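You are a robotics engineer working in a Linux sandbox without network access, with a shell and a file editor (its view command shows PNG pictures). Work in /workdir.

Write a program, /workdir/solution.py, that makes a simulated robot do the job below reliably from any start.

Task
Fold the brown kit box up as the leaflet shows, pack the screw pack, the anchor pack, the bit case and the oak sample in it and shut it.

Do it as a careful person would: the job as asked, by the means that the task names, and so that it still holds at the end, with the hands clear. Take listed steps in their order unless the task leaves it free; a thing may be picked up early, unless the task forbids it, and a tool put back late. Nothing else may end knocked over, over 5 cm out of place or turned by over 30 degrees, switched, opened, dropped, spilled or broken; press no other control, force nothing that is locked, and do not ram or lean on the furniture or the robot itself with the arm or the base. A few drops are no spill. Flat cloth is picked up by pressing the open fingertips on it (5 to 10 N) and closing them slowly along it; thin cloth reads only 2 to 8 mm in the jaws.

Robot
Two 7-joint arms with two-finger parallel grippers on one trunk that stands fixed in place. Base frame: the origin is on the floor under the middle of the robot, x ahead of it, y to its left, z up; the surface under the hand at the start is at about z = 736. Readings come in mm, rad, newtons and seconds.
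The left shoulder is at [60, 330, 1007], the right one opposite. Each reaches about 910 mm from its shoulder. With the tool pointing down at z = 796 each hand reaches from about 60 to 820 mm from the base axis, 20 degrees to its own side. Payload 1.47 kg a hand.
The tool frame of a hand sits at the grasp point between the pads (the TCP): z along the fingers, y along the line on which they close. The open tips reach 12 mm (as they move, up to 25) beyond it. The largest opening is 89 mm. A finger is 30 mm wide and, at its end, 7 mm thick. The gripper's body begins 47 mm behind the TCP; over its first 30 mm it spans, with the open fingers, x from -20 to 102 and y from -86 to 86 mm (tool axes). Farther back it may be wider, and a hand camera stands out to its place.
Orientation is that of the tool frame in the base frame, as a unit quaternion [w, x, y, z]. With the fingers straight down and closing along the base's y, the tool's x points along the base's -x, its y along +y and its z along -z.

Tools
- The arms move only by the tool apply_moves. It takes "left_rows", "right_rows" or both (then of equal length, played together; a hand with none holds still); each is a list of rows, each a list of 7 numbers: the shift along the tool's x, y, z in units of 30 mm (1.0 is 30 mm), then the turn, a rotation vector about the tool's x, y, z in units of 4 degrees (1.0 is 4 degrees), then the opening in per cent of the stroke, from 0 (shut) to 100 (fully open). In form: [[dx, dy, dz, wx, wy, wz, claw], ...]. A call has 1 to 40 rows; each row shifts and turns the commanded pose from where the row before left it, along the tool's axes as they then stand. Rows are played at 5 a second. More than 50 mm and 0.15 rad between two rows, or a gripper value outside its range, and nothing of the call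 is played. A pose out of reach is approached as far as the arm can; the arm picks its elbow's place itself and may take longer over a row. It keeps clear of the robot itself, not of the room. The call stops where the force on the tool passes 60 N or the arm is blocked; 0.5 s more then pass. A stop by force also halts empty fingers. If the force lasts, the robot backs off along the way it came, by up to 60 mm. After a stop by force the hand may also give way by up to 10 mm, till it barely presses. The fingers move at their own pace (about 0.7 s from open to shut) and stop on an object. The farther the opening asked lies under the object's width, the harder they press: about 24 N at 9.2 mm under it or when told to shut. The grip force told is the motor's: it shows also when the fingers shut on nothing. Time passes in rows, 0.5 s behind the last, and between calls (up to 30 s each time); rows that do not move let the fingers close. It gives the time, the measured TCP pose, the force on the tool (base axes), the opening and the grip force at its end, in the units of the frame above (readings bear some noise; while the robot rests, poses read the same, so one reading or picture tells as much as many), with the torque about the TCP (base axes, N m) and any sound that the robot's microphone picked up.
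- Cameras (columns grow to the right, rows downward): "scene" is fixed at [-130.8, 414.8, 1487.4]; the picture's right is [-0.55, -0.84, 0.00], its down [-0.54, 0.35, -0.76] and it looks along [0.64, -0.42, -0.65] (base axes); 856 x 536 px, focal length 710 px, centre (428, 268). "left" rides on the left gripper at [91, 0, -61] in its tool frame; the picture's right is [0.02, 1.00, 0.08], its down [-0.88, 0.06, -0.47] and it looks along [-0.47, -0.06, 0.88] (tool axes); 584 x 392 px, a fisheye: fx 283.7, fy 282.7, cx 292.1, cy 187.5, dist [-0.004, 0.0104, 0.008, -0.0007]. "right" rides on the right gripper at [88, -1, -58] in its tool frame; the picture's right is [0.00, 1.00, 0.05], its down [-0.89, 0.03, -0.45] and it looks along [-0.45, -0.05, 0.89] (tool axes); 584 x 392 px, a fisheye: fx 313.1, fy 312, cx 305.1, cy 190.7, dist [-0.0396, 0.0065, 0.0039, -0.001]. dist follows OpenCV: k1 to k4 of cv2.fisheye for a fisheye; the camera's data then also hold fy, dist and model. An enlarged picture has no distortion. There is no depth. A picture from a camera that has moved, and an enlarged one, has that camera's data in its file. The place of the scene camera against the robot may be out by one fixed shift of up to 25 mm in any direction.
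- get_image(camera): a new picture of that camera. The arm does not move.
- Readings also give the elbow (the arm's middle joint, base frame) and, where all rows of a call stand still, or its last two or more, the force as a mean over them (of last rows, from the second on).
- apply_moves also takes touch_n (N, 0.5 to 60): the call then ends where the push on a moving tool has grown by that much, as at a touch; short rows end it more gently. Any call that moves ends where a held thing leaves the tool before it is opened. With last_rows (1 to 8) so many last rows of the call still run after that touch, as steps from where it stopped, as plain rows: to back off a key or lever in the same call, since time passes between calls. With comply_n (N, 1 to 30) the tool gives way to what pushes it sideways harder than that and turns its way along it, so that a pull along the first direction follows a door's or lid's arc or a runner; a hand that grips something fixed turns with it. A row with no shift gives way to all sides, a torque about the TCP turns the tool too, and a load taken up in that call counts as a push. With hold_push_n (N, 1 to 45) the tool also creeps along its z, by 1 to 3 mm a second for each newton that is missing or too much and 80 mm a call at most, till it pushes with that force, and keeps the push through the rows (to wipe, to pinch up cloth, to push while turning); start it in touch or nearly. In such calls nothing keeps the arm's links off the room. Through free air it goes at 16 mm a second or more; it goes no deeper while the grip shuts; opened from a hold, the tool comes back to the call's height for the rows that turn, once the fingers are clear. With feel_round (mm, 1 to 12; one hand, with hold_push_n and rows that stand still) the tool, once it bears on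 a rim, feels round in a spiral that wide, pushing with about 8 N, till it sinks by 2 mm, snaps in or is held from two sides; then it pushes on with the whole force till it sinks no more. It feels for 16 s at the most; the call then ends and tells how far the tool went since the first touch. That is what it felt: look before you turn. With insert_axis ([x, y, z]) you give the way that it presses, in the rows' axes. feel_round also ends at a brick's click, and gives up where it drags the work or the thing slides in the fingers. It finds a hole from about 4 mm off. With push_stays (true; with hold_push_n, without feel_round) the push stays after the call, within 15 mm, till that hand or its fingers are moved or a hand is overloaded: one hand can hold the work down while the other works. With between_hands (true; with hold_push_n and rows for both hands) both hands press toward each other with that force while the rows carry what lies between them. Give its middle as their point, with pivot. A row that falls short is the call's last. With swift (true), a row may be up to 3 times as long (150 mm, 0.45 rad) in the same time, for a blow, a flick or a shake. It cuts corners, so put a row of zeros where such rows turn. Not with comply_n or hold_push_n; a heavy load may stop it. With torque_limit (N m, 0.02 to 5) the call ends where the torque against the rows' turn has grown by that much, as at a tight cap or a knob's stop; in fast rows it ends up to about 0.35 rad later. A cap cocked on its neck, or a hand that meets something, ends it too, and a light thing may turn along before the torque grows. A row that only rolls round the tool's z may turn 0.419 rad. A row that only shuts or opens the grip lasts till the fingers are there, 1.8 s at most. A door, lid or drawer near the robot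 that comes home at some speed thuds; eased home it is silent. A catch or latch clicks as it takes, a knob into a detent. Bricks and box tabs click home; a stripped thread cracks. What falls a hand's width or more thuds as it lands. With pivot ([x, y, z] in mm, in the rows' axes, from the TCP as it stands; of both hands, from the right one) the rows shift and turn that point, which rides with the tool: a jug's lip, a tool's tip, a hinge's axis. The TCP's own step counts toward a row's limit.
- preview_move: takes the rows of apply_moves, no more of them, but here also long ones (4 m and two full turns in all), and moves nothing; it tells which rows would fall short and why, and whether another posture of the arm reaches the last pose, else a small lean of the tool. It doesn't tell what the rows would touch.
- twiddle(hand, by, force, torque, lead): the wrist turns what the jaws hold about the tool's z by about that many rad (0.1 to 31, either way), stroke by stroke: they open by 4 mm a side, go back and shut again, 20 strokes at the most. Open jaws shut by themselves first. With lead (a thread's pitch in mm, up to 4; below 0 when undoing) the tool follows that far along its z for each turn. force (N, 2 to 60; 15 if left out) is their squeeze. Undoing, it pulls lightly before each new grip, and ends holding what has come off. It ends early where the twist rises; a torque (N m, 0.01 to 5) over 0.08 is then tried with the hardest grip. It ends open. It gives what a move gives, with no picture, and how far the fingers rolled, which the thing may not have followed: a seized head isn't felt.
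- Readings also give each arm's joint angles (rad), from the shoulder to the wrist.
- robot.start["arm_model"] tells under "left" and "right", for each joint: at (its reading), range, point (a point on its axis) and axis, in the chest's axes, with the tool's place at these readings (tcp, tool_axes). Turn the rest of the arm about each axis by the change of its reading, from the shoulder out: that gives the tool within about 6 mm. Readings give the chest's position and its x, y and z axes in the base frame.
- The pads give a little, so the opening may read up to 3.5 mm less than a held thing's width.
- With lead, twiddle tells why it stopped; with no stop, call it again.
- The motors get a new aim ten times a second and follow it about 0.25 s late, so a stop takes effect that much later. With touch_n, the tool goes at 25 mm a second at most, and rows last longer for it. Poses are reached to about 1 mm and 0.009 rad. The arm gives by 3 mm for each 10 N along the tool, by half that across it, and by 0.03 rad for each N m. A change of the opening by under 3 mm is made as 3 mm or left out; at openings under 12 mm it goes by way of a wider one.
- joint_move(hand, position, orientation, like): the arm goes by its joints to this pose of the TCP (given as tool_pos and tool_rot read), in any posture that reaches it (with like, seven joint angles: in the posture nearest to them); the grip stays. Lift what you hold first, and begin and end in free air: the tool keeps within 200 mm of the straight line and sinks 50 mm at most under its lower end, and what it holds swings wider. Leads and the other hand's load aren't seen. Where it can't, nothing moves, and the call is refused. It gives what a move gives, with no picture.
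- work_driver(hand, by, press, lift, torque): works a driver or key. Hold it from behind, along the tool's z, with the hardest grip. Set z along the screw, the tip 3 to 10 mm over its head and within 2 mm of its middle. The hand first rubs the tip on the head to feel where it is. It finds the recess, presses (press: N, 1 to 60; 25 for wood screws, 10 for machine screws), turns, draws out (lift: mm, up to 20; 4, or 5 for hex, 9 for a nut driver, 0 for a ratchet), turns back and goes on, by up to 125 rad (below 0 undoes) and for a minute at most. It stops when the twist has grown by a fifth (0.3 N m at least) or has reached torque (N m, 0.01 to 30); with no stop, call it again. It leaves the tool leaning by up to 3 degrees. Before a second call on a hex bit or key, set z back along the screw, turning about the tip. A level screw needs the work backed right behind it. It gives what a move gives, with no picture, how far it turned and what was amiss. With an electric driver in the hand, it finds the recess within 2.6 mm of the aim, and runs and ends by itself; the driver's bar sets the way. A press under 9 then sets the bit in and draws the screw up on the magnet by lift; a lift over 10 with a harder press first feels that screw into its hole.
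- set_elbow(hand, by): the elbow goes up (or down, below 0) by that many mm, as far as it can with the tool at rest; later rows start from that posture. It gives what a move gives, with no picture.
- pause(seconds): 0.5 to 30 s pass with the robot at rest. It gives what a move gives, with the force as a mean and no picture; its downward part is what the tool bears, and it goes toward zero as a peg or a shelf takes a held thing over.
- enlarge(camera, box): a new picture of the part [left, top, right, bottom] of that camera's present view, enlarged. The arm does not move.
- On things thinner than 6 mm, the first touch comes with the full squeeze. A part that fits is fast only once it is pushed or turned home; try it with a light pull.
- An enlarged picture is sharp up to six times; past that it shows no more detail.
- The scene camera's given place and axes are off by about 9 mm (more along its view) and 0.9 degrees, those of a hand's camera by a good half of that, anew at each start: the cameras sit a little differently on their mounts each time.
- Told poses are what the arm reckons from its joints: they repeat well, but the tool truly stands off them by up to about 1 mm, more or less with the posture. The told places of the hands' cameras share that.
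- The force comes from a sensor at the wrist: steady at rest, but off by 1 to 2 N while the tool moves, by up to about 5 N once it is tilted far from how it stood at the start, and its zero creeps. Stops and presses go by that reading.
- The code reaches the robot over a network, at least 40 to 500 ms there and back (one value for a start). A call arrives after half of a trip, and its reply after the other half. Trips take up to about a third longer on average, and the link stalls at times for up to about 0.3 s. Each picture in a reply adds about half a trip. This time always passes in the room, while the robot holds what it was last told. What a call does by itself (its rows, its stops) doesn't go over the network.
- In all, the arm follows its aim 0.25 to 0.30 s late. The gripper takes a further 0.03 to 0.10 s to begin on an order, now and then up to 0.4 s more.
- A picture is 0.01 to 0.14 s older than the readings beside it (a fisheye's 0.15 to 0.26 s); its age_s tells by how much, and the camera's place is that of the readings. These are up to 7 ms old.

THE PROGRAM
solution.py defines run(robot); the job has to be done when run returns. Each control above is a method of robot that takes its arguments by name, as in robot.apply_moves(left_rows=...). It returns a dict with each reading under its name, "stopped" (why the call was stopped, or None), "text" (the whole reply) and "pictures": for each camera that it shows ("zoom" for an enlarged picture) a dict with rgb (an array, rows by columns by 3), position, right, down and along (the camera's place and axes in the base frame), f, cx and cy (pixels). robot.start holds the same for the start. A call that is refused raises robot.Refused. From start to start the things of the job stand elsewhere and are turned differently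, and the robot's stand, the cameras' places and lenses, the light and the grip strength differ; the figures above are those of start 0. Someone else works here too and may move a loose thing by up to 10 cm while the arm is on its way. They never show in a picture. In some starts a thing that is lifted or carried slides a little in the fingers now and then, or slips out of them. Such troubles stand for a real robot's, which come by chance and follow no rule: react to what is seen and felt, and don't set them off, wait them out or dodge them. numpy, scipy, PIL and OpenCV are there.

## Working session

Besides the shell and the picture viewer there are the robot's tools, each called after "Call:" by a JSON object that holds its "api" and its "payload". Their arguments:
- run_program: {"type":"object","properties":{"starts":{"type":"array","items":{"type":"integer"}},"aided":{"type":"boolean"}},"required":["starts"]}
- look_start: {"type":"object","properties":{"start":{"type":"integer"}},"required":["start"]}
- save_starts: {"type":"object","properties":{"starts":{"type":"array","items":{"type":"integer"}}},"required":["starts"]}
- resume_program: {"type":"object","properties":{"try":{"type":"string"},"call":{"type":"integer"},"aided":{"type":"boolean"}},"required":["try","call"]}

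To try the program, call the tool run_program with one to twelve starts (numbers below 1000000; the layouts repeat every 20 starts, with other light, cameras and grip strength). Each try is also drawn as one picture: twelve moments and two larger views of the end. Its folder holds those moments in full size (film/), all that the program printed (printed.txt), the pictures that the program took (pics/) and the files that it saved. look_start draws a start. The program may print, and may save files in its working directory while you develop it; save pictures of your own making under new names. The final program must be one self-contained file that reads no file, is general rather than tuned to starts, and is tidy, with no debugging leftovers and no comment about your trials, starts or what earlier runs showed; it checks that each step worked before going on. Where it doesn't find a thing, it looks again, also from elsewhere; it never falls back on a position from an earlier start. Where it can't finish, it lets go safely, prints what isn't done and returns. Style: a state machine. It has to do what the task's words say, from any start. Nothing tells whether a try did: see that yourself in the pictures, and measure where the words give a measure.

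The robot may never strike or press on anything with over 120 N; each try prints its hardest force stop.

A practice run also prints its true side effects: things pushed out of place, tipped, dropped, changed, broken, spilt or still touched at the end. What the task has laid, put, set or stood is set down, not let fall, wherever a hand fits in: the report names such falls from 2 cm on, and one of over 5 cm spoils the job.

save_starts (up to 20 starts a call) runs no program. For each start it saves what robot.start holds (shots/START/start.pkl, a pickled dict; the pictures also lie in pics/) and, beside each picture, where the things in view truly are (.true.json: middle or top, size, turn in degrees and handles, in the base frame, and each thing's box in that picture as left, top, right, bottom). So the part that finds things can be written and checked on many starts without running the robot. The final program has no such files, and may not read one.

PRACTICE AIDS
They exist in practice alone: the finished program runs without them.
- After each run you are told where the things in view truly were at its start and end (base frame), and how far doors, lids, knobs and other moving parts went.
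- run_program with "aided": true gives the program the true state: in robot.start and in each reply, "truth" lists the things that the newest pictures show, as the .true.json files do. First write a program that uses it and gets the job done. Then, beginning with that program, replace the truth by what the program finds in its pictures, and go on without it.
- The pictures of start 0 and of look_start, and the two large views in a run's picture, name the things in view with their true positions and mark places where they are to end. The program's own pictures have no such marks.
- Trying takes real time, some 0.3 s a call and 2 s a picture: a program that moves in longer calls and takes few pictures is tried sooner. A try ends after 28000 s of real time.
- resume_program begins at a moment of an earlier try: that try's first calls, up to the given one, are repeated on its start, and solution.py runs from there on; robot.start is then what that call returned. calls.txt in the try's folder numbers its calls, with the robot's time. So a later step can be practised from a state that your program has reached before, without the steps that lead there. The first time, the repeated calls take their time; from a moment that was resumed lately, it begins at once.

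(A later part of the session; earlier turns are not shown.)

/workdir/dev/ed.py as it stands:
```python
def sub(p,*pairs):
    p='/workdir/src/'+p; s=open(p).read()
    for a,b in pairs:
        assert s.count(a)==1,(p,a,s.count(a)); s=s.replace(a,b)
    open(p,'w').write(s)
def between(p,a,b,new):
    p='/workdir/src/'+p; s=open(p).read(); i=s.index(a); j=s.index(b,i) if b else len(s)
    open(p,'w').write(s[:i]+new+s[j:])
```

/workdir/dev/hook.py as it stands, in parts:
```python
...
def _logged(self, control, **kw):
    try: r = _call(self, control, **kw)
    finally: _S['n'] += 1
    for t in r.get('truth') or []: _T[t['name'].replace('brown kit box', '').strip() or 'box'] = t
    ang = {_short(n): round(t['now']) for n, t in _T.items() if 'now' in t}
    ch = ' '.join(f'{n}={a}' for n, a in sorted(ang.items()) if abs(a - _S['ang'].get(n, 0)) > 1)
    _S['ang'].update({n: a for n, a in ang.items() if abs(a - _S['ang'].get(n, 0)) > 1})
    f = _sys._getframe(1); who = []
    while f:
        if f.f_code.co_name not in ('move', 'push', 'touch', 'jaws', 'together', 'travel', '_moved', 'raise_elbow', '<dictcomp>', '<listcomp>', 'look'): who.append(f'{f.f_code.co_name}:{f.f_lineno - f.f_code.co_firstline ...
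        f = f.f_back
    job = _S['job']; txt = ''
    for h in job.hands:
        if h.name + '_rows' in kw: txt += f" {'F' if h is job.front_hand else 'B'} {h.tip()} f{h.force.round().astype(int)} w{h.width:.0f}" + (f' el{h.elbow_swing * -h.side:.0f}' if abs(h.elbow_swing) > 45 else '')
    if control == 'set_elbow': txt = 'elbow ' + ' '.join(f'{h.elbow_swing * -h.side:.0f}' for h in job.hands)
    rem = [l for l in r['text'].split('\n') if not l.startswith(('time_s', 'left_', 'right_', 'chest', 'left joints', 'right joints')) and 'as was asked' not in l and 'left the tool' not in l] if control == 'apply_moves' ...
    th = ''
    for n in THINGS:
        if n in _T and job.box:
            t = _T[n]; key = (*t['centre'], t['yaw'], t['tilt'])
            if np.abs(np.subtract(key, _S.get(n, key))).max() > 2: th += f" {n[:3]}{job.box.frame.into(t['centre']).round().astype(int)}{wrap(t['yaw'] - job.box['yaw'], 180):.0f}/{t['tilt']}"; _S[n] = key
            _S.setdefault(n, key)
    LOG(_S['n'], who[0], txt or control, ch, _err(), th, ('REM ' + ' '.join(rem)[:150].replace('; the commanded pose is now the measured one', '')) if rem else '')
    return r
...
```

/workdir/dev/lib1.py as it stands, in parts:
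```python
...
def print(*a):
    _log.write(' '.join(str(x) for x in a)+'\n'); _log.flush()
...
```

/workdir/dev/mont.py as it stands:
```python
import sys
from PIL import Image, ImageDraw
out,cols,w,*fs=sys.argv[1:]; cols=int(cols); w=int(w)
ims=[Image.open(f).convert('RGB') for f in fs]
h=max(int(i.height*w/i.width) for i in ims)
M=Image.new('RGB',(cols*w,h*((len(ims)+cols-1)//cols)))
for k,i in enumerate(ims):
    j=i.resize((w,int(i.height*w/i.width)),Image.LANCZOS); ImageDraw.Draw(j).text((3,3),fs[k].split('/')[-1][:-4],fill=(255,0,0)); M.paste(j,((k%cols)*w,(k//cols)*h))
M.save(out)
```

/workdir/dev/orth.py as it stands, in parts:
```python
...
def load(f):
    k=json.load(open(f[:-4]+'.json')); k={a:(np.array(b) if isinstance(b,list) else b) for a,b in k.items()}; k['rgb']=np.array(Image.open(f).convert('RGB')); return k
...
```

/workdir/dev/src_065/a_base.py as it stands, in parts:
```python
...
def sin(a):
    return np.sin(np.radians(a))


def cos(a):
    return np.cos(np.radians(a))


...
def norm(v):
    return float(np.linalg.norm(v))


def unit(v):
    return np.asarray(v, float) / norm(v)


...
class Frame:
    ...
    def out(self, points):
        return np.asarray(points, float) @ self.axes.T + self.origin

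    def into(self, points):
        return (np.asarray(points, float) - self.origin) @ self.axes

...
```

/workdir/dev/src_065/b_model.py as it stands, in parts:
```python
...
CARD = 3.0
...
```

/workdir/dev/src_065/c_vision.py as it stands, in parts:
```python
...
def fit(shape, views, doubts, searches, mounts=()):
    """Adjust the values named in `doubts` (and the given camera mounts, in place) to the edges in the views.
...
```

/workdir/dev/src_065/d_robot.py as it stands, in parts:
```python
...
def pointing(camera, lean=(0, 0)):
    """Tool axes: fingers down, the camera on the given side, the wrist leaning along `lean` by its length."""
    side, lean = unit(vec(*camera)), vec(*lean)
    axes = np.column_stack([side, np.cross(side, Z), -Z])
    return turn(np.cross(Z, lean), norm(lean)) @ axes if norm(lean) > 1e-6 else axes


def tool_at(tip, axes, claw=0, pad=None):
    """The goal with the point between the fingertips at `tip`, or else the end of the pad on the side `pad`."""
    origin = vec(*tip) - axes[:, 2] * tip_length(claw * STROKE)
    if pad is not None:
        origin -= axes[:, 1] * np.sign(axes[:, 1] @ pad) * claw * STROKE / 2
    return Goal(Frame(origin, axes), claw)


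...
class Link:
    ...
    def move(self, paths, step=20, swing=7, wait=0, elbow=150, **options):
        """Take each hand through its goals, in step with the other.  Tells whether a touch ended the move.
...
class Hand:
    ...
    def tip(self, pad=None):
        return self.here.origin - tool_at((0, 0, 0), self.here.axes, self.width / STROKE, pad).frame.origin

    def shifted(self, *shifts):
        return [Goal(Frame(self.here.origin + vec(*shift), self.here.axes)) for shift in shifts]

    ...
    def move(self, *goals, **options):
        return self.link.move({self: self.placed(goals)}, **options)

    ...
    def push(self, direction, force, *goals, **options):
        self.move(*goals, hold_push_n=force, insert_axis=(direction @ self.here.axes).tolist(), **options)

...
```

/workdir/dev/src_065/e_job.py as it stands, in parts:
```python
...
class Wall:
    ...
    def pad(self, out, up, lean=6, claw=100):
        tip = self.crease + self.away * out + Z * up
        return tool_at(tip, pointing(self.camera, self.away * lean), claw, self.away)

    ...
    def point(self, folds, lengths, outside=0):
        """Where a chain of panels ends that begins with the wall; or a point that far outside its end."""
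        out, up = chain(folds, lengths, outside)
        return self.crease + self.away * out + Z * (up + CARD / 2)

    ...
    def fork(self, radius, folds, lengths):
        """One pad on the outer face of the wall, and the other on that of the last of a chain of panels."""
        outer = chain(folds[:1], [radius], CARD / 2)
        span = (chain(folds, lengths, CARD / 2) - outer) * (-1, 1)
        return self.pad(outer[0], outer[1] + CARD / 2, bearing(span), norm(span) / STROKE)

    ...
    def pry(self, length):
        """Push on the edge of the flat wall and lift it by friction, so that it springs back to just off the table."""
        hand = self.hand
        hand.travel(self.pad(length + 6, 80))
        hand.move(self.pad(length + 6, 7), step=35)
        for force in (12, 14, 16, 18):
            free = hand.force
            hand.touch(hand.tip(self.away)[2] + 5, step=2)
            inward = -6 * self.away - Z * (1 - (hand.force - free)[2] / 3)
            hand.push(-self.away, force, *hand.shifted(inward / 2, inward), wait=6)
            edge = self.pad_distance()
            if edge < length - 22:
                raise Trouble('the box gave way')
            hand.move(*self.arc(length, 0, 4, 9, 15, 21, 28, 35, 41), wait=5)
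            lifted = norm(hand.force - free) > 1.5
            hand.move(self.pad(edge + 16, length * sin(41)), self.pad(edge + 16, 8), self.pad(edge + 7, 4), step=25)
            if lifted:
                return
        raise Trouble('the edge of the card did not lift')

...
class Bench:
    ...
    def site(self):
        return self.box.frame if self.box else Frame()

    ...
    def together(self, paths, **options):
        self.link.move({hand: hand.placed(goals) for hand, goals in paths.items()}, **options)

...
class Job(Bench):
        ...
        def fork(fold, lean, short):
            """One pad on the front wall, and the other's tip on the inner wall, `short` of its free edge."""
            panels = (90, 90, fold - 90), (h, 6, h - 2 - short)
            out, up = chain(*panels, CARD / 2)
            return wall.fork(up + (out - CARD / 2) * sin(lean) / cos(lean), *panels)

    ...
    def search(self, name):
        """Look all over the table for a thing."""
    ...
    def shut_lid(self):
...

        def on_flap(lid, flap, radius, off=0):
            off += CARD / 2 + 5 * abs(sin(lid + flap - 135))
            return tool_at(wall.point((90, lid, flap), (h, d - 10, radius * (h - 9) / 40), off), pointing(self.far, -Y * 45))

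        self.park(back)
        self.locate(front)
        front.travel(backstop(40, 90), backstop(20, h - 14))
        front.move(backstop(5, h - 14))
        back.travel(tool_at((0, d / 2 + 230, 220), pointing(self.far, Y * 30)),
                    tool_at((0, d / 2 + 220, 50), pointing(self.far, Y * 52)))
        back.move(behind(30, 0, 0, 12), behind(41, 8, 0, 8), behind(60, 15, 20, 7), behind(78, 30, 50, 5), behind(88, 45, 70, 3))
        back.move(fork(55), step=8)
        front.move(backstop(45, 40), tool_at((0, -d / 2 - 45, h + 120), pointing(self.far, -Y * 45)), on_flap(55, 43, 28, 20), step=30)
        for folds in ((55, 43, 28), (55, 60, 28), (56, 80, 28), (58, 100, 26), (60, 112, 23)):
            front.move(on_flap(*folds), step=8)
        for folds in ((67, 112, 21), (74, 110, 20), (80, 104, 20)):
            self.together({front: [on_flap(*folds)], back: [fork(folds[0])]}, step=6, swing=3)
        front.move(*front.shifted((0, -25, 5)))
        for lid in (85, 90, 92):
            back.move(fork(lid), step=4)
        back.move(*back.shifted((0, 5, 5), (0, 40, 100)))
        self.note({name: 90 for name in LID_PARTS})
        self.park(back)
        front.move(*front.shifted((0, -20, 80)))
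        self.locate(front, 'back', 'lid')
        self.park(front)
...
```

```bash
cd /workdir && awk '/== shut_lid/{p=1} p' runs/065_start222/log.txt | cut -c1-200 | head -90
```

```text
== shut_lid call 345 t 594 E[-1 -1 0]-0 bw=38 fw=89 iw=91 lbe=89 lf=44 lfe=91 lid=0 llw=89 ls=89 rbe=89 rfe=89 rlw=89 rs=90 wt=90
346 locate:2 get_image E[-1 -1 0]-0 
347 locate:4 F [-1.5 -124.7 150.3] f[0 -1 0] w0 E[-1 -1 0]-0 
348 locate:5 get_image E[-1 -1 0]-0 
 fit share 0.61 sp 0.18 at [476. 138.3 180. ] back=38 lid=-0 flap=44 w+=91 w-=93
349 shut_lid:20 F [-4.6 -123.7 120.9] f[0 -1 0] w0 E[0 -1 0]-0 
350 shut_lid:20 F [-1. -123.1 94. ] f[0 -1 1] w0 el62 E[0 -1 0]-0 
351 shut_lid:20 elbow 33 4 E[0 -1 0]-0 
352 shut_lid:20 F [0.1 -102.7 30.2] f[0 -2 1] w0 el53 E[0 -1 0]-0 
353 shut_lid:21 F [0.3 -89.1 30.9] f[0 -1 1] w0 el50 E[0 0 0]-0 
354 shut_lid:22 B [-0.8 304.6 224.3] f[0 1 0] w0 E[0 0 0]-0 
355 shut_lid:22 B [-0.2 302.7 50.3] f[0 1 0] w0 E[0 0 0]-0 
356 shut_lid:24 B [0.2 60.5 73.1] f[0 2 3] w63 bw=91 lid=38 E[0 -3 0]-0 
357 shut_lid:25 B [0.7 57.1 62.1] f[0 1 3] w72 lid=53 E[0 -2 0]-0 
358 shut_lid:26 F [-0.3 -72.6 156.4] f[1 -1 1] w0 E[0 -2 0]-0 
359 shut_lid:28 F [0.2 -70.2 136.5] f[1 -1 2] w0 E[0 -2 0]-0 
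360 shut_lid:28 F [-0.3 -69.7 128.5] f[0 -2 3] w0 lf=57 lid=55 E[0 -2 0]-0 
361 shut_lid:28 F [-0.2 -64.9 116.5] f[0 -3 3] w0 bw=86 lf=68 lid=62 E[0 0 0]-0 
362 shut_lid:28 F [-0.1 -61.7 108.6] f[0 -5 4] w0 bw=83 lf=78 lid=67 E[0 0 0]-0 
363 shut_lid:28 F [-0.1 -60.2 104.2] f[0 -7 4] w0 lf=87 E[0 0 0]-0 
364 shut_lid:30 F [0.5 -66.8 86.6] f[-1 -7 1] w0 B [-0.9 55.6 56.2] f[1 7 0] w72 bw=85 lid=73 E[0 1 0]1 
365 shut_lid:30 F [0. -71.2 69.9] f[1 -9 0] w0 B [-0.7 53.7 52.9] f[0 8 0] w72 lid=79 E[-1 1 0]-0 
366 shut_lid:30 F [-1.4 -74.7 60.9] f[1 -9 9] w0 B [-1.4 50.8 54.9] f[2 11 6] w73 lid=81 E[-1 1 0]1 t2 bit[-5 51 16]1/2 
367 shut_lid:31 F [-0.1 -94.9 61.9] f[0 -1 1] w0 bw=87 lf=49 E[1 -7 0]1 scr[65 -24 13]-89/0 anc[-64 -24 13]-89/0 bit[-2 44 11]1/0 oak[-3 -25 12]90/0 
368 shut_lid:33 B [0.6 50.4 46.7] f[1 -1 2] w68 lf=44 lid=88 E[0 -2 0]-0 scr[64 -20 13]-89/0 anc[-65 -19 13]90/0 bit[-3 48 11]1/0 oak[-4 -21 12]90/0 
369 shut_lid:33 B [-0.5 49.4 47.2] f[2 0 8] w69 bw=89 lf=34 E[0 -2 0]-0 
370 shut_lid:33 B [-0.4 48.7 46.7] f[3 0 12] w70 lf=26 E[0 -2 0]-0 
371 shut_lid:34 B [-0.2 65.2 63.6] f[0 0 1] w68 bw=85 lf=38 lid=79 E[0 7 0]-0 scr[64 -11 13]90/0 anc[-65 -9 13]90/0 bit[-3 58 11]1/0 oak[-4 -11 12]89/0 
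372 shut_lid:34 B [0.3 88.7 146. ] f[0 1 0] w68 bw=62 lid=59 E[0 7 0]-0 
373 cruise:11 B [-0.2 260.1 249.8] f[0 0 0] w0 lid=51 E[0 7 0]-0 
374 shut_lid:37 F [0.5 -115.3 141.4] f[0 -1 1] w0 E[0 7 0]-0 
375 locate:2 get_image E[0 7 0]-0 
376 locate:4 F [-3.4 -119. 145.1] f[1 -1 1] w0 E[0 7 0]-0 
377 locate:4 F [-0.5 -124.6 148.8] f[0 -1 0] w0 E[0 7 0]-0 
378 locate:4 F [0. -124.9 150.3] f[1 -1 0] w0 E[0 7 0]-0 
379 locate:5 get_image E[0 7 0]-0 
 fit share 0.63 sp 0.20 at [475.9 130.3 179.9] back=52 lid=50 flap=90 w+=88 w-=86
380 cruise:11 F [-0.3 -259.5 250.1] f[0 -1 0] w0 bw=51 E[0 -1 0]0 
!! TROUBLE shut_lid the lid did not stay shut
381 withdraw:10 F [-0.3 -259.4 250.1] f[0 -1 0] w0 E[0 -1 0]0 
382 withdraw:10 B [-0.9 251.9 249.9] f[0 1 0] w0 E[0 -1 0]0 
== shut_lid call 382 t 645 E[0 -1 0]0 bw=51 fw=89 iw=91 lbe=89 lf=38 lfe=91 lid=51 llw=89 ls=89 rbe=89 rfe=89 rlw=89 rs=90 wt=90
383 locate:2 get_image E[0 -1 0]0 
384 locate:4 F [0.5 -125.1 149.8] f[0 -1 0] w0 E[0 -1 0]0 
385 locate:5 get_image E[0 -1 0]0 
 fit share 0.63 sp 0.21 at [476.1 130. 179.8] back=52 lid=50 flap=90 w+=88 w-=86
386 shut_lid:20 F [-4.1 -123.6 121.3] f[1 -1 1] w0 E[0 -1 0]0 
387 shut_lid:20 F [-1.2 -122.5 94.4] f[1 -1 1] w0 E[0 -1 0]0 
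388 shut_lid:20 F [0.1 -102.9 30.8] f[0 -1 2] w0 el47 E[0 -1 0]0 
389 shut_lid:21 F [0.1 -87.5 30.5] f[0 -1 2] w0 el46 E[0 0 0]0 
390 shut_lid:22 B [-1. 304.1 224.3] f[0 1 0] w0 el-52 E[0 0 0]0 
391 shut_lid:22 B [-1.8 304.9 50.5] f[0 1 -1] w0 el103 E[0 0 0]0 
392 shut_lid:22 elbow 46 40 E[0 0 0]0 
393 shut_lid:24 B [-4.6 64.6 78.7] f[-3 6 8] w62 bw=70 lbe=99 lid=60 rbe=93 E[-3 -7 0]1 scr[61 -24 13]-89/0 anc[-68 -24 13]-89/0 bit[-6 44 11]1/0 oak[-7 -25 12]-90/0 
394 shut_lid:25 B [2.4 52.9 56.7] f[-1 2 3] w73 bw=86 lbe=89 lid=67 rbe=89 E[1 -2 0]-1 scr[64 -21 13]89/0 anc[-64 -18 13]89/0 bit[-1 48 11]0/0 oak[-3 -21 12]89/0 
395 shut_lid:26 F [-0.4 -72. 156.9] f[0 -2 1] w0 E[1 -2 0]-1 
396 shut_lid:28 F [0.3 -69.1 136. ] f[1 -1 1] w0 E[1 -2 0]-1 
397 shut_lid:28 F [-0. -69.2 127.8] f[1 -1 1] w0 E[1 -2 0]-1 
398 shut_lid:28 F [-0.7 -64.5 117.4] f[0 -1 2] w0 lf=40 E[1 -2 0]-1 
399 shut_lid:28 F [1.4 -61.1 107.5] f[1 -1 2] w0 bw=84 lid=73 E[1 -2 0]-1 
400 shut_lid:28 F [-0.9 -59.6 104.7] f[0 -2 2] w0 E[1 -2 0]-1 
401 shut_lid:30 F [0.1 -65.5 88.9] f[0 -2 2] w0 B [0.2 53.4 56.2] f[1 1 2] w72 bw=86 lid=80 E[1 -2 0]-1 
402 shut_lid:30 F [-0. -70.9 70.6] f[0 -1 1] w0 B [0.1 53.2 52.8] f[-1 1 3] w70 lid=85 E[1 -2 0]-1 
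403 shut_lid:30 F [-0.4 -74.8 57.3] f[1 -2 7] w0 B [-0. 50.7 49.7] f[1 2 3] w70 bw=89 lf=35 lid=87 E[1 -2 0]-1 
404 shut_lid:31 F [0.4 -99.2 59.8] f[0 -1 1] w0 lf=41 lid=80 E[1 -2 0]-1 
405 shut_lid:33 B [0.1 50.2 47.9] f[1 1 4] w70 el46 lid=84 E[1 -2 0]-1 
406 shut_lid:33 B [-0.2 48.4 47.7] f[3 0 9] w69 el53 lf=37 lid=86 E[1 -2 0]-1 
407 shut_lid:33 B [-0.3 47.7 47.3] f[4 0 16] w71 el54 lf=31 E[1 -2 0]-1 
408 shut_lid:34 B [0.3 67.6 69.5] f[-1 1 1] w67 el51 bw=84 lf=38 lid=74 E[2 5 0]-1 scr[65 -14 13]89/0 anc[-64 -10 13]89/0 bit[0 56 11]-1/0 oak[-3 -13 12]88/0 
409 shut_lid:34 B [0.1 88.6 146.6] f[0 1 0] w67 bw=61 lid=59 E[2 5 0]-1 
410 cruise:11 B [-1.6 259.4 249.6] f[0 1 0] w0 lid=52 E[2 5 0]-1 
411 shut_lid:37 F [0.2 -119.2 139.4] f[0 -1 1] w0 E[2 5 0]-1 
412 locate:2 get_image E[2 5 0]-1 
413 locate:4 F [-3.5 -121.4 144.1] f[1 -1 1] w0 E[2 5 0]-1 
414 locate:4 F [0.1 -125.1 150. ] f[0 -1 0] w0 E[2 5 0]-1 
415 locate:5 get_image E[2 5 0]-1 
 fit share 0.57 sp 0.18 at [474.1 123.9 178.9] back=52 lid=51 flap=90 w+=88 w-=86
416 cruise:11 F [-1.2 -259.7 249.8] f[0 -1 0] w0 bw=51 E[0 -1 0]0 
!! TROUBLE shut_lid the lid did not stay shut
417 withdraw:10 F [-1.1 -259.6 249.8] f[0 -1 0] w0 E[0 -1 0]0 
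418 withdraw:10 B [-7.5 253.4 249.7] f[0 1 0] w0 E[0 -1 0]0 
== shut_lid call 418 t 696 E[0 -1 0]0 bw=51 fw=89 iw=91 lbe=89 lf=38 lfe=91 lid=52 llw=89 ls=89 rbe=89 rfe=89 rlw=89 rs=90 wt=90
419 locate:2 get_image E[0 -1 0]0 
420 locate:4 F [1. -125.6 150.2] f[0 -1 0] w0 E[0 -1 0]0 
421 locate:5 get_image E[0 -1 0]0 
 fit share 0.66 sp 0.19 at [474.1 123.7 178.9] back=52 lid=51 flap=90 w+=89 w-=86
422 shut_lid:20 F [-3.9 -123.6 121.4] f[0 -1 1] w0 E[0 -1 0]0 
423 shut_lid:20 F [-1.5 -122.4 95.3] f[0 -1 2] w0 E[0 -1 0]0 
424 shut_lid:20 F [-0.4 -102.3 30.9] f[0 -2 2] w0 E[0 -1 0]0 
425 shut_lid:21 F [0.1 -87.9 30.6] f[0 -1 2] w0 E[0 0 0]0 
```

```bash
cd /workdir && sed -i "s/'left joints', 'right joints'))/'left joints', 'right joints', 'stops so far'))/" dev/hook.py && sed -i -E 's/ REM stops so far: [0-9]+, the hardest at [0-9]+ N$//; s/stops so far: [0-9]+, the hardest at [0-9]+ N//' runs/065_*/log.txt && sed -i 's/cut -c1-${3:-220}/cut -c1-${3:-220} | head -25/' dev/s; sed -n '/== fold_far_side/,/!! TROUBLE/p' runs/065_start237/log.txt | cut -c1-130 | grep -v get_image | tail -42; echo; grep -B14 -m1 '!! TROUBLE' runs/065_start239/log.txt | cut -c1-170
```

```text
33 pry:13 F [-93.8 -30.6 36.4] f[-7 -2 1] w89 ls=46 E[1 -1 0]0 
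34 pry:15 F [-110.1 -27.4 5.6] f[0 0 -1] w89 ls=20 E[0 0 0]0 
35 fold_side:10 F [-103.5 -28. 8.2] f[-5 0 0] w89 ls=25 E[0 0 0]0 
36 fold_side:12 F [-81.7 -27.9 34.7] f[-2 0 -4] w89 ls=67 E[0 0 0]0 
37 fold_side:17 F [-43.2 -29.2 35.9] f[-4 1 -1] w89 ls=128 E[0 -1 0]0 
38 fold_side:18 F [-40.1 -29.3 33.1] f[-1 1 2] w89 ls=134 E[0 -1 0]1 
39 fold_side:20 F [-95.5 -30.9 81.4] f[0 0 -1] w89 ls=78 E[0 -1 0]1 
41 locate:4 F [0.1 -124.8 150.5] f[0 0 0] w0 E[-1 -1 0]0 
 fit share 0.56 sp 0.18 at [436.9 281.4 189.4] s-=81
== fold_near_side call 42 t 92 E[-1 1 0]-0 ls=78
43 let_go:2 B [8.9 48. 56.2] f[0 0 0] w62 E[3 8 0]-0 
44 let_go:2 B [-0.3 125.5 149.6] f[0 0 0] w0 E[3 8 0]-0 
45 drag:14 F [-1. -126.1 117.2] f[0 1 -1] w45 B [0.4 189.8 116.9] f[0 0 0] w44 E[3 8 0]-0 
46 drag:14 F [0.4 -130. 94.6] f[0 0 0] w88 B [-0. 256.2 95.8] f[0 0 0] w89 E[3 8 0]-0 
47 drag:15 F [0.9 -130.1 12.4] f[0 0 -1] w88 B [0.1 255.6 11.9] f[0 0 0] w89 E[3 8 0]-0 
48 drag:16 F [0. -130.1 4.8] f[0 0 0] w89 E[3 8 0]-0 
49 drag:16 B [0.2 256.6 5.1] f[0 0 1] w89 E[3 7 0]-0 
50 drag:20 F [-23.5 -20.1 4.9] f[0 1 1] w88 B [39. 358.3 4.8] f[-1 -1 2] w89 E[1 106 0]-9 bit[100 436 8]4/0 
51 drag:23 F [-0.1 -129.7 105.1] f[0 0 0] w88 B [-0.2 255.3 104.5] f[0 0 0] w89 E[4 -1 0]0 
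52 drag:24 F [0.2 -126.7 121.7] f[0 0 -1] w45 B [0.1 189.8 121.7] f[0 0 0] w45 E[4 -1 0]0 
53 drag:24 F [0.1 -125. 150.1] f[0 0 -1] w0 B [-0.3 124.9 150.2] f[0 0 0] w0 E[4 -1 0]0 
55 locate:4 F [0.2 -125.1 149.9] f[0 0 -1] w0 E[4 -1 0]0 
 fit share 0.97 sp 0.14 at [452. 177.3 180. ] s-=82
57 hold:10 B [-0.3 42.9 85.1] f[0 -1 0] w62 E[-1 0 0]-0 
58 hold:11 B [-0.1 42.6 19.8] f[0 -1 0] w62 E[-1 0 0]-0 
59 hold:12 B [-1. 41.8 11.5] f[0 0 1] w62 E[-1 0 0]-0 
60 hold:14 B [-4. 36.7 10.6] f[5 3 37] w65 E[-4 -5 0]-0 
62 locate:4 F [-0.1 -124.8 149.5] f[0 0 -1] w0 E[-4 -6 0]-0 
 fit share 0.58 sp 0.18 at [456.2 183. 180.3] s-=81
64 pry:3 F [114. -28.8 85.1] f[0 0 0] w89 E[-1 0 0]-0 
65 pry:4 F [116.5 -30.4 11.7] f[0 0 0] w89 E[-1 0 0]-0 
66 pry:7 F [116.6 -30.1 4.7] f[0 0 0] w89 E[-1 0 0]-0 
67 pry:9 F [107.5 -29.5 2.8] f[12 -3 19] w89 E[-2 0 0]-0 
68 pry:13 F [93.1 -30.2 33.8] f[0 0 -1] w89 E[-4 -1 0]-0 
69 pry:15 F [115.8 -30.8 7.9] f[0 0 0] w89 E[-4 -1 0]-0 
70 pry:7 F [115.7 -30.6 4.8] f[0 0 0] w89 E[-4 -1 0]-0 
71 pry:9 F [106.1 -28.9 2.4] f[14 -6 29] w89 E[-4 -1 0]-0 
72 pry:13 F [91.4 -30.3 33.5] f[0 0 0] w89 E[-6 -1 0]-0 
73 pry:15 F [113.5 -30.7 8.4] f[0 0 0] w89 E[-6 -1 0]-0 
74 pry:7 F [112.3 -30.1 4.5] f[-1 1 1] w89 E[-6 -1 0]-0 
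75 pry:9 F [101.9 -28.9 2.8] f[0 1 1] w89 E[-7 -2 0]-0 REM  stopped in row 4 (left hand): the force on the tool passed its limit a
!! TROUBLE fold_near_side a move was stopped (stopped in row 4 (left hand): the force on the tool passed its limit at 67 N (the re

69 pry:7 F [114. -29.5 5.6] f[0 0 0] w89 E[0 -2 0]-0 
70 pry:9 F [106.5 -28.4 3.4] f[12 -1 18] w89 E[-1 -2 0]-0 
71 pry:13 F [90.8 -29.3 37.2] f[0 0 0] w89 E[-2 -3 0]-0 
72 pry:15 F [113.4 -29.1 8.8] f[0 0 0] w89 E[-2 -3 0]-0 
73 pry:7 F [114. -30.2 5.4] f[0 0 0] w89 E[-2 -3 0]-0 
74 pry:9 F [105. -29.1 3.5] f[13 -2 16] w89 E[-2 -3 0]-0 
75 pry:13 F [87.9 -30. 37.7] f[0 0 0] w89 E[-3 -4 0]-0 
76 pry:15 F [112.5 -30.1 9.2] f[0 0 0] w89 E[-3 -4 0]-0 
77 pry:7 F [112.6 -29.8 5.2] f[1 0 1] w89 E[-3 -4 0]-0 
78 pry:9 F [103.2 -29.3 2.8] f[16 -5 22] w89 E[-4 -4 0]-0 
79 pry:13 F [86.1 -30. 37.7] f[0 0 0] w89 E[-5 -4 0]-1 
80 pry:15 F [110.6 -30. 9.6] f[0 0 0] w89 E[-5 -4 0]-0 
81 pry:7 F [110.9 -29.6 5.3] f[0 0 0] w89 E[-5 -4 0]-0 
82 pry:9 F [101.1 -29. 3.5] f[4 -1 6] w89 E[-6 -3 0]-1 REM  stopped in row 3 (left hand): the force on the tool passed its limit at 61 N (the readings are from after the 
!! TROUBLE fold_near_side a move was stopped (stopped in row 3 (left hand): the force on the tool passed its limit at 61 N (the readings are from after the stop); the com
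```

```bash
cd /workdir && cat > dev/t11.py <<'E'
import re,glob,pickle,sys
for d in sorted(sum([glob.glob(f'runs/{p}_*') for p in sys.argv[1:]],[])):
    try: b=pickle.load(open(d+'/state_shut_lid.pkl','rb'))[1]
    except Exception: continue
    ang={}; out=[]; on=False
    for l in open(d+'/log.txt'):
        if l.startswith(' fit'): continue
        ang.update({k:int(v) for k,v in re.findall(r'(\w+)=(-?\d+)',l)})
        m=re.match(r'\d+ shut_lid:\d+ F \[\S+ (\S+) (\S+) ?\] f\[\S+ (\S+) (\S+)\].* B \[',l)
        if m: out.append(f"f{m[3]},{m[4]} {ang['bw']}/{ang['bw']+ang['lid']}/{ang['lf']}")
    print(d[5:], f"w{b['w']:.0f} d{b['d']:.0f} h{b['h']:.0f}", ' | '.join(out[:5]), 'end', ang['bw'],ang['lid'],ang['lf'])
E
python3 dev/t11.py 064 065
```

```text
064_start218 w213 d153 h46 f-6,1 85/156/94 | f-6,0 87/163/100 | f-5,0 87/167/98 end 87 94 86
064_start220 w212 d158 h54 f-6,1 87/155/103 | f-5,-1 89/162/103 | f-5,3 87/168/99 end 87 94 87
064_start221 w214 d158 h52 f-3,2 90/155/100 | f-4,0 90/155/102 | f-5,0 90/161/104 | f-3,2 87/169/93 end 87 93 86
064_start222 w218 d166 h45 f-8,1 86/157/88 | f-9,0 89/163/95 | f-8,0 89/168/97 end 86 95 85
064_start224 w197 d149 h50  end 88 92 87
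064_start225 w218 d162 h48  end 87 94 86
064_start232 w223 d142 h48 f-7,-1 86/156/95 | f-7,-2 89/162/100 | f-6,2 89/168/100 end 87 94 86
064_start233 w194 d169 h53 f-5,0 86/156/101 | f-4,-2 86/161/104 | f-3,0 86/168/95 | f-4,0 86/168/95 end 88 94 87
064_start234 w213 d155 h51 f-3,1 86/156/99 | f-5,1 86/156/99 | f-6,1 88/162/104 | f-5,3 86/168/100 end 88 93 86
065_start216 w221 d153 h52 f-6,0 87/157/102 | f-6,-1 87/161/106 | f-4,3 87/167/101 end 87 94 87
065_start222 w218 d166 h45 f-7,1 85/158/87 | f-9,0 85/164/87 | f-9,9 85/166/87 | f-2,2 86/166/40 | f-1,1 86/171/40 end 49 51 47
065_start223 w208 d169 h45 f-7,1 86/157/90 | f-7,0 88/163/95 | f-7,0 88/168/95 end 86 93 86
065_start224 w197 d149 h50  end 87 92 88
065_start226 w222 d147 h48 f-7,-1 87/155/100 | f-8,-1 90/162/105 | f-6,2 90/168/100 end 87 94 86
065_start227 w203 d159 h46 f-6,1 88/156/98 | f-5,2 90/163/102 | f-5,0 90/168/99 end 86 93 87
065_start229 w204 d150 h47 f-6,1 86/155/97 | f-6,0 89/162/100 | f-6,0 89/168/100 end 88 95 86
065_start235 w209 d158 h50 f-8,2 84/157/97 | f-8,1 86/164/100 | f-9,1 86/170/96 end 88 94 86
065_start237 w219 d149 h45 f-7,-3 88/157/90 | f-6,-3 90/163/98 | f-5,-4 90/168/98 end 86 94 85
065_start239 w204 d165 h50 f-6,0 87/157/103 | f-5,0 87/163/103 | f-5,-1 87/168/98 end 89 95 85
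```

```bash
cd /workdir && cat > dev/t12.py <<'E'
import re,glob,pickle,sys,numpy as np
rows=[]
for d in sorted(sum([glob.glob(f'runs/{p}_*') for p in sys.argv[2:]],[])):
    st=None; out=[]; 
    for l in open(d+'/log.txt'):
        if l.startswith('== '): st=l.split()[1]
        m=re.match(r' fit.* at \[(\S+) (\S+) (\S+) ?\]',l)
        if m: x,y,yaw=map(float,m.groups())
        if st!=sys.argv[1]: continue
        m=re.match(r'\d+ pry:(\d+) F \[(\S+) (\S+) (\S+) ?\] f\[(\S+) (\S+) (\S+)\]',l)
        if m:
            n=int(m[1]); p=np.array(m.groups()[1:4],float); f=np.array(m.groups()[4:],float)
            if n==7: p0=p; f0=f
            if n==9:
                c,s=np.cos(np.radians(yaw)),np.sin(np.radians(yaw)); R=np.array([[c,-s],[s,c]])
                arm=R@p[:2]+(x,y)-(60,330*(1 if c<0 else -1)); fr=(R@f[:2])@arm/np.linalg.norm(arm)
                if not out: key=np.linalg.norm(arm),arm.round()
                out.append(f"d{(p-p0).round(1)} z0={f0[2]:.0f} f{f.astype(int)} fr{fr:.0f}")
    if out: rows.append((key[0],f"{d[5:8]}/{d[14:]} r{key[0]:.0f} {key[1]} n{len(out)} "+out[0]))
for r in sorted(rows): print(re.sub(' +',' ',r[1]))
E
python3 dev/t12.py fold_near_side 063 064 065; echo; python3 dev/t12.py fold_far_side 064 065;  echo; python3 dev/t12.py crease_inner_wall 065
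```

```text
063/216 r278 [ 242. -137.] n1 d[-8.3 -0.4 -1. ] z0=0 f[12 1 9] fr-10
064/216 r278 [ 243. -136.] n1 d[-8.9 -1.2 -1. ] z0=0 f[12 0 9] fr-11
065/216 r279 [ 244. -136.] n1 d[-10.3 -1.1 -1.4] z0=0 f[11 -1 8] fr-10
065/237 r312 [ 289. -118.] n6 d[-9.1 0.6 -1.9] z0=0 f[12 -3 19] fr-12
063/219 r313 [ 287. -127.] n4 d[-8.6 0. -1.7] z0=1 f[12 -2 14] fr-12
065/239 r313 [ 284. -132.] n8 d[-7.5 1.1 -2.2] z0=0 f[12 -1 18] fr-11
063/211 r355 [ 263. -238.] n2 d[-9.3 0.6 -1.3] z0=0 f[12 -2 12] fr-10
065/226 r358 [ 294. -205.] n2 d[-8.7 0.3 -1.1] z0=1 f[12 -2 11] fr-11
064/234 r377 [ 339. -165.] n1 d[-9. -0.2 -1.2] z0=-1 f[11 -1 7] fr-10
065/222 r381 [ 354. -139.] n1 d[-10.3 0.1 -0.9] z0=0 f[11 -1 8] fr-11
065/235 r381 [ 330. -191.] n2 d[-10. -0.3 -1. ] z0=0 f[10 -1 6] fr-8
064/222 r381 [ 355. -139.] n1 d[-11.5 -0.7 -1. ] z0=2 f[11 -1 7] fr-11
065/227 r384 [ 279. -264.] n2 d[-13.9 0.4 -0.8] z0=0 f[ 9 -2 8] fr-8
064/225 r391 [325. 217.] n3 d[10.8 -0.2 -1. ] z0=2 f[-10 -2 9] fr-9
064/220 r399 [ 333. -219.] n1 d[-9.8 -0.9 -0.9] z0=0 f[10 -1 7] fr-10
064/232 r402 [ 305. -262.] n1 d[-9.5 -0.5 -1. ] z0=0 f[10 -2 7] fr-9
065/223 r421 [ 360. -219.] n2 d[-14.3 -0.8 -0.9] z0=0 f[10 -1 6] fr-9
064/233 r439 [ 373. -231.] n1 d[-9.9 -1.1 -1.3] z0=0 f[11 -2 6] fr-10
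064/218 r450 [ 396. -213.] n1 d[-11.6 -0.8 -1.2] z0=0 f[11 -2 7] fr-11
063/210 r450 [ 372. -254.] n1 d[-10.2 -0.1 -1.1] z0=0 f[11 -1 7] fr-10
063/218 r451 [ 396. -216.] n1 d[-11.5 0.2 -1.5] z0=0 f[12 -3 8] fr-12
065/224 r469 [420. 210.] n1 d[14.5 0.4 -0.8] z0=2 f[-10 -2 6] fr-10
064/224 r471 [422. 210.] n2 d[14.8 1.4 -1.3] z0=0 f[-11 -2 8] fr-11
064/221 r473 [ 401. -250.] n1 d[-14.2 -0.1 -1.4] z0=0 f[11 -2 7] fr-10
065/229 r491 [ 430. -238.] n2 d[-14.8 -0.6 -1. ] z0=0 f[ 9 -2 5] fr-9

065/237 r479 [479. -4.] n1 d[ 9.5 -2. 2.2] z0=0 f[-12 -3 -1] fr11
065/239 r485 [ 461. -152.] n2 d[ 8.7 -0.7 3. ] z0=2 f[-12 -1 0] fr12
064/216 r501 [ 474. -160.] n1 d[ 7.9 -2.4 3.1] z0=0 f[-13 -1 0] fr12
065/216 r501 [ 475. -161.] n1 d[ 8.3 -1.2 3. ] z0=0 f[-11 -1 0] fr10
065/227 r526 [ 452. -269.] n1 d[ 8.3 -2.7 1.3] z0=1 f[-11 -1 0] fr8
065/226 r532 [ 497. -192.] n1 d[ 8.3 -2.3 1.7] z0=0 f[-11 -2 0] fr10
065/223 r552 [ 520. -184.] n1 d[ 8.8 -4.4 2.8] z0=1 f[-11 -2 0] fr8
064/232 r555 [ 490. -259.] n1 d[ 7.9 -1.8 1.7] z0=0 f[-12 -1 0] fr10
065/235 r557 [ 537. -147.] n1 d[10.1 -2.1 2.5] z0=0 f[-11 -1 0] fr9
064/220 r560 [ 501. -252.] n1 d[ 7.3 -2.9 2.9] z0=0 f[-12 0 0] fr11
065/222 r564 [ 546. -140.] n1 d[ 9.1 -3.4 2.2] z0=1 f[-12 -1 0] fr11
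064/222 r564 [ 546. -141.] n1 d[ 8.9 -2.1 2.8] z0=1 f[-13 -2 -1] fr12
064/225 r567 [523. 219.] n2 d[-9.2 -3. 2. ] z0=1 f[11 -2 1] fr9
064/233 r578 [ 534. -221.] n1 d[ 8.1 -2. 3.5] z0=1 f[-13 0 0] fr11
064/234 r583 [ 559. -165.] n1 d[ 7.4 -2. 2.9] z0=0 f[-13 -1 0] fr12
064/218 r623 [ 584. -218.] n1 d[ 8.5 -1.6 3.1] z0=2 f[-12 0 0] fr11
064/221 r631 [ 582. -245.] n1 d[ 9.3 -2.8 1.9] z0=1 f[-12 0 0] fr10
065/224 r651 [617. 208.] n1 d[-10.6 -3.8 1.9] z0=2 f[12 -2 1] fr11
065/229 r653 [ 607. -240.] n2 d[ 7.8 -3. 2.7] z0=0 f[-11 -1 0] fr10
064/224 r654 [620. 208.] n1 d[-7.9 -2.9 1.6] z0=1 f[11 -1 0] fr10

065/216 r355 [ 333. -122.] n2 d[-0.9 5.8 -0.7] z0=0 f[ -1 -12 4] fr-3
065/237 r377 [376. -26.] n1 d[-1.5 8.9 -0.2] z0=0 f[ 0 -12 1] fr-1
065/239 r383 [383. -6.] n2 d[-0.3 5.5 -0.3] z0=0 f[ 0 -12 2] fr-0
065/226 r384 [ 367. -113.] n1 d[-1.1 7.4 -0.5] z0=-1 f[ 0 -12 2] fr-4
065/227 r420 [ 387. -164.] n2 d[-1.5 9.6 -0.3] z0=0 f[ 0 -13 4] fr-5
065/222 r429 [427. -44.] n1 d[-0.9 5.9 -0.2] z0=1 f[ 1 -12 2] fr-2
065/235 r432 [426. -70.] n1 d[-1. 8.5 -0.6] z0=0 f[ 1 -12 2] fr-3
065/223 r446 [ 427. -128.] n1 d[-1.6 8. -0.4] z0=0 f[ 0 -12 3] fr-3
065/229 r447 [ 420. -154.] n2 d[-1.8 7.6 -0.7] z0=0 f[ -1 -12 3] fr-4
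065/224 r451 [435. 119.] n2 d[ 1.5 8.1 -0.5] z0=0 f[ -1 -12 3] fr-4
```

```bash
cd /workdir && for d in runs/06[2-5]_*; do grep -q 'slipped from' $d/log.txt && { echo "# $d"; python3 - $d <<'E'
import sys,re
L=open(sys.argv[1]+'/log.txt').read().split('\n')
for i,l in enumerate(L):
    if 'slipped from' in l:
        j=i-1
        while j>0 and not (re.search(r'(pick|cruise|pack|lower):\d+ [FB] .* w[1-9]\d',L[j])): j-=1
        print('  ',L[j][:110]); print('  ',L[j+1][:130])
E
}; done
```

```text
# runs/062_start201
   272 pick:34 F [-240.1 -228.2 56.3] f[0 0 -1] w51 E[0 1 -1]-0 scr[-242 -227 59]-28/0 
   273 cruise:11 F [-118.4 -141.5 220.6] f[-1 0 0] w0 E[0 1 -1]-0 scr[-134 -156 9]8/0 REM heard: thud
# runs/062_start208
   301 pick:34 F [-221. -259.4 55.8] f[0 0 0] w44 E[0 1 0]0 oak[-221 -258 58]82/0 
   302 cruise:11 F [-75.8 -91. 221.8] f[0 -1 0] w0 E[0 1 0]0 oak[-106 -127 9]89/0 REM heard: thud
# runs/065_start227
   298 pick:25 B [-338.2 319.8 6.8] f[0 1 1] w29 E[-1 0 0]0 
   299 pick:30 B [-325.2 316. 55.9] f[0 1 0] w0 E[-1 0 0]0 bit[-325 320 8]-25/0 
   369 pick:30 B [-267.2 319.4 55.4] f[0 1 -1] w29 E[-1 0 0]0 bit[-267 319 58]-27/0 
   370 cruise:11 B [-221.2 323.1 205.7] f[0 1 0] w0 E[-1 0 0]0 bit[-236 322 8]-23/0 REM heard: thud
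# runs/065_start235
   307 pick:30 B [-3.7 420.4 57.3] f[0 0 -1] w44 E[1 1 3]-0 oak[-3 420 63]1/0 
   308 cruise:11 B [-2.9 420.3 180. ] f[0 0 -1] w0 E[1 1 3]-0 oak[4 433 12]-40/0 
# runs/065_start239
   361 pick:30 B [76.8 379. 55.6] f[0 0 0] w30 E[0 1 0]0 bit[79 378 59]-26/0
   362 cruise:11 B [66.5 317.1 221.1] f[0 0 0] w0 E[0 1 0]0 bit[99 424 13]-16/163 REM heard: thud 
   415 pick:30 F [-144.1 -377. 56.6] f[1 0 -1] w44 E[0 0 0]0 oak[-144 -376 59]-90/0
   416 cruise:11 F [-143.4 -376.1 162.9] f[1 1 -1] w0 E[0 0 0]0 oak[-137 -383 9]-71/0
```

```bash
cd /workdir && for s in 216 223 226 235 237 239; do n=$(awk '/== shut_lid/{p=1} p&&/locate:5/{print $1; exit}' runs/065_start$s/log.txt); python3 - <<E
import pickle,numpy as np
from PIL import Image
v=pickle.load(open('runs/065_start$s/fit$n.pkl','rb'))[3]
Image.fromarray(np.asarray(v[-1][1]['rgb']).astype('uint8')).save('/tmp/in$s.png')
E
done; python3 dev/mont.py dev/v.png 3 584 /tmp/in2*.png
```

```text
(no output)
```

View /workdir/dev/v.png

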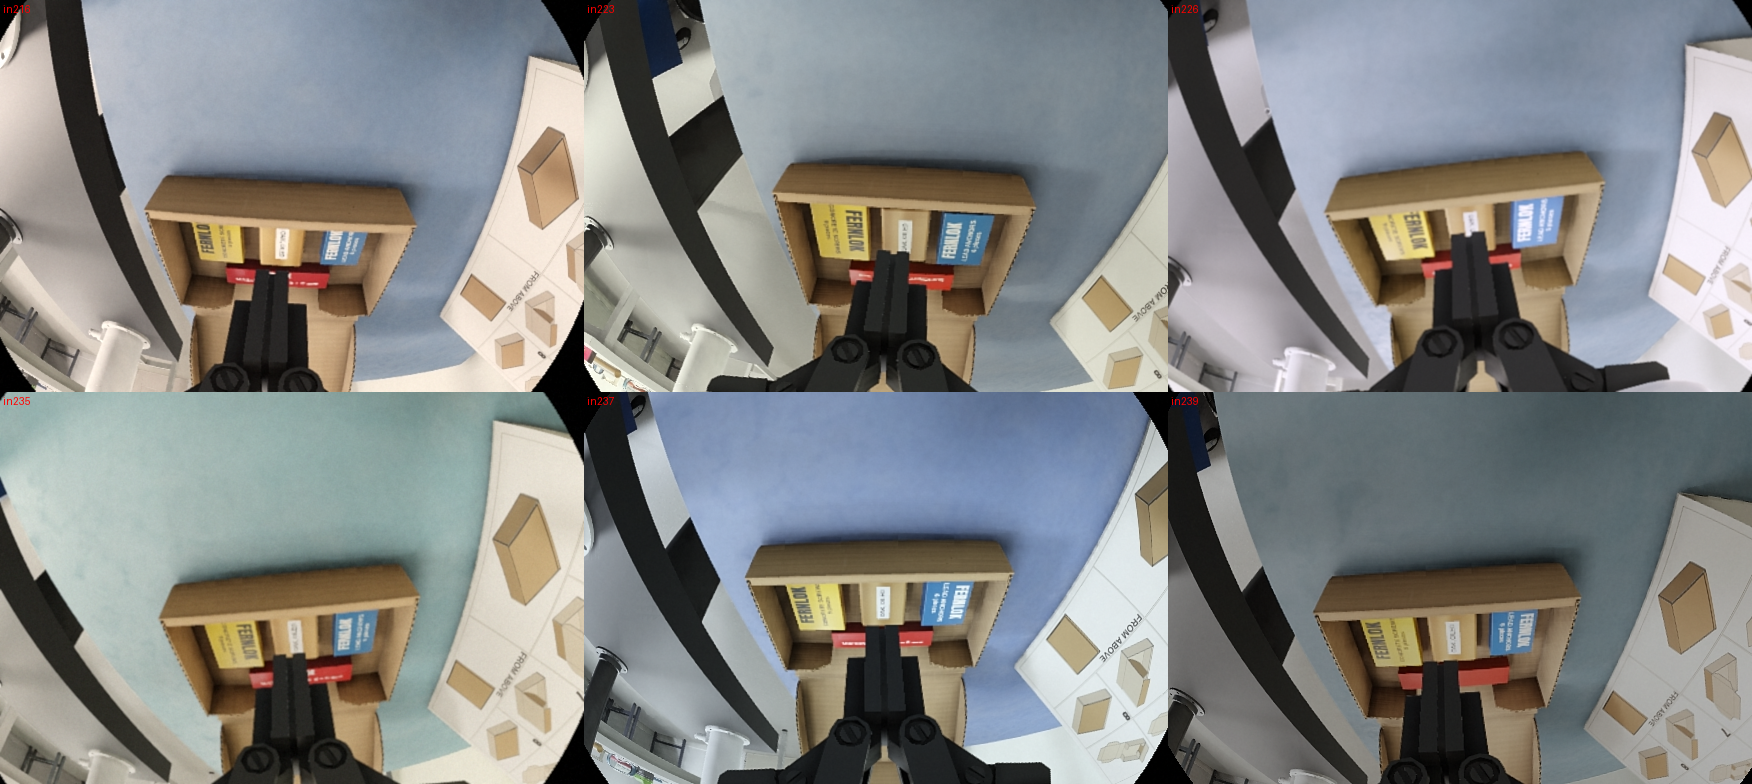

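```bash
cd /workdir && python3 - <<'E'
exec(open('dev/ed.py').read())
sub('e_job.py',
("""        hand.move(self.pad(length + 6, 7), step=35)
""","""        hand.move(self.pad(length + 6, 7), step=35)
        # An arm that pushes away from its shoulder sags on the table, unless it pushes upward too.
        rise = 0.4 * max(0, self.away @ unit((hand.site().into(hand.shoulder) - hand.tip()) * (1, 1, 0)))
"""),
("""            hand.push(-self.away, force, *hand.shifted(inward / 2, inward), wait=6)
""","""            hand.push(-self.away, 4, *hand.shifted(inward / 2, inward), wait=2)
            hand.push(unit(Z * rise - self.away), force, wait=7)
"""),
("""        def on_flap(lid, flap, radius, off=0):
            off += CARD / 2 + 5 * abs(sin(lid + flap - 135))
            return tool_at(wall.point((90, lid, flap), (h, d - 10, radius * (h - 9) / 40), off), pointing(self.far, -Y * 45))
""","""        def on_flap(lid, flap, short, off=0):
            \"\"\"The fingertips on the flap, `short` of its free edge.\"\"\"
            off += CARD / 2 + 5 * abs(sin(lid + flap - 135))
            return tool_at(wall.point((90, lid, flap), (h, d - 10, h - 9 - short), off), pointing(self.far, -Y * 45))
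"""),
("on_flap(55, 43, 28, 20), step=30)","on_flap(55, 43, 11, 20), step=30)\n        free = front.force"),
("((55, 43, 28), (55, 60, 28), (56, 80, 28), (58, 100, 26), (60, 112, 23))","((55, 43, 11), (55, 60, 11), (56, 80, 11), (57, 100, 12), (59, 110, 14))"),
("""        for folds in ((67, 112, 21), (74, 110, 20), (80, 104, 20)):
            self.together({front: [on_flap(*folds)], back: [fork(folds[0])]}, step=6, swing=3)
""","""        for above_wall, flap, short in ((20, 108, 14), (6, 106, 14), (-4, 104, 15), (-14, 98, 22)):
            lid, give = np.degrees(np.arccos((h - 9 + above_wall) / (d - 10))), 0.5 * (front.force - free)[1]
            self.together({front: [on_flap(lid, flap, short, give)], back: [fork(lid)]}, step=6, swing=3)
"""),
)
E
dev/b from=065_start237:fold_near_side stop=fold_back_ears
```

```text
resume runs/065_start237 call 77
```

Call:
{"api": "resume_program", "payload": {"try": "065_start237", "call": 42, "aided": true}}

```text
start 237: the program ran to its end; ended at 137 s after 25 calls; force stops 0; side effects: kit box back is still touched; kit box right side is still touched; picture: runs/066_start237/film.png
truly, at the start (base frame, mm): brown kit box middle [430.0, 271.0, 734.0], turned -171.0 degrees; screw pack middle [633.0, -189.0, 741.0], turned 149.0 degrees; brown kit box inside top [430.0, 270.0, 735.0], turned -171.0 degrees; anchor pack middle [365.0, 520.0, 742.0], turned -167.0 degrees; bit case middle [411.0, -159.0, 740.0], turned 18.0 degrees; oak sample middle [646.0, 513.0, 741.0], turned -22.0 degrees; brown kit box inner wall middle [408.0, 417.0, 734.0], turned to 0.0 degrees (shut 90.0, open 0.0); brown kit box wall top middle [412.0, 393.0, 734.0], turned to -0.0 degrees (shut 90.0, open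 0.0); brown kit box front wall middle [416.0, 367.0, 734.0], turned to -0.0 degrees (shut 90.0, open 0.0); brown kit box left front ear middle [545.0, 392.0, 734.0], turned to -0.0 degrees (shut 90.0, open 0.0); brown kit box lid flap middle [471.0, -1.0, 734.0], turned to 0.0 degrees (shut 90.0, open 0.0); brown kit box right lid wing middle [339.0, 64.0, 734.0], turned to 0.0 degrees (shut 90.0, open 0.0); brown kit box left side middle [560.0, 291.0, 734.0], turned to 0.0 degrees (shut 90.0, open 0.0); brown kit box lid middle [458.0, 85.0, 734.0], turned to 0.0 degrees (shut 90.0, open 0.0); brown kit box right front ear middle [285.0, 353.0, 734.0], turned to -0.0 degrees (shut 90.0, open 0.0); brown kit box right back ear middle [315.0, 157.0, 734.0], turned to 0.0 degrees (shut 90.0, open 0.0)
truly, at the end (base frame, mm): brown kit box middle [474.0, 237.0, 734.0], turned -178.0 degrees; screw pack middle [633.0, -189.0, 741.0], turned 149.0 degrees; brown kit box inside top [474.0, 235.0, 735.0], turned -178.0 degrees; anchor pack middle [365.0, 520.0, 742.0], turned -167.0 degrees; oak sample middle [646.0, 513.0, 741.0], turned -22.0 degrees; brown kit box back wall middle [477.0, 140.0, 734.0], turned to -0.0 degrees (shut 90.0, open 0.0); brown kit box right side middle [344.0, 233.0, 740.0], turned to 16.4 degrees (shut 90.0, open 0.0); brown kit box right front ear middle [341.0, 335.0, 740.0], turned to -0.0 degrees (shut 90.0, open 0.0); brown kit box lid middle [480.0, 48.0, 734.0], turned to 0.3 degrees (shut 90.0, open 0.0); brown kit box left back ear middle [591.0, 144.0, 755.0], turned to -0.0 degrees (shut 90.0, open 0.0); brown kit box right back ear middle [347.0, 137.0, 741.0], turned to 1.3 degrees (shut 90.0, open 0.0); brown kit box front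 wall middle [472.0, 333.0, 734.0], turned to 0.1 degrees (shut 90.0, open 0.0); brown kit box wall top middle [471.0, 359.0, 734.0], turned to -0.0 degrees (shut 90.0, open 0.0); brown kit box right lid wing middle [358.0, 42.0, 734.0], turned to 0.0 degrees (shut 90.0, open 0.0); brown kit box left lid wing middle [601.0, 49.0, 734.0], turned to 0.0 degrees (shut 90.0, open 0.0); brown kit box left side middle [589.0, 240.0, 756.0], turned to 76.5 degrees (shut 90.0, open 0.0)
truly, parts that move: brown kit box inner wall turns from 90 (shut) to 0 (open) degrees: 0 at the start, 0 to 0 on the way, -0 at the end; brown kit box wall top turns from 90 (shut) to 0 (open) degrees: -0 at the start, -0 to -0 on the way, -0 at the end; brown kit box front wall turns from 90 (shut) to 0 (open) degrees: -0 at the start, -0 to 0.1 on the way, 0.1 at the end; brown kit box left front ear turns from 90 (shut) to 0 (open) degrees: -0 at the start, -0.1 to -0 on the way, -0.1 at the end; brown kit box lid flap turns from 90 (shut) to 0 (open) degrees: 0 at the start, 0 to 0 on the way, 0 at the end; brown kit box right lid wing turns from 90 (shut) to 0 (open) degrees: 0 at the start, 0 to 0 on the way, 0 at the end; brown kit box left side turns from 90 (shut) to 0 (open) degrees: 0 at the start, 0 to 134 on the way, 76.5 at the end; brown kit box lid turns from 90 (shut) to 0 (open) degrees: 0 at the start, -0.1 to 0.3 on the way, 0.3 at the end
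```

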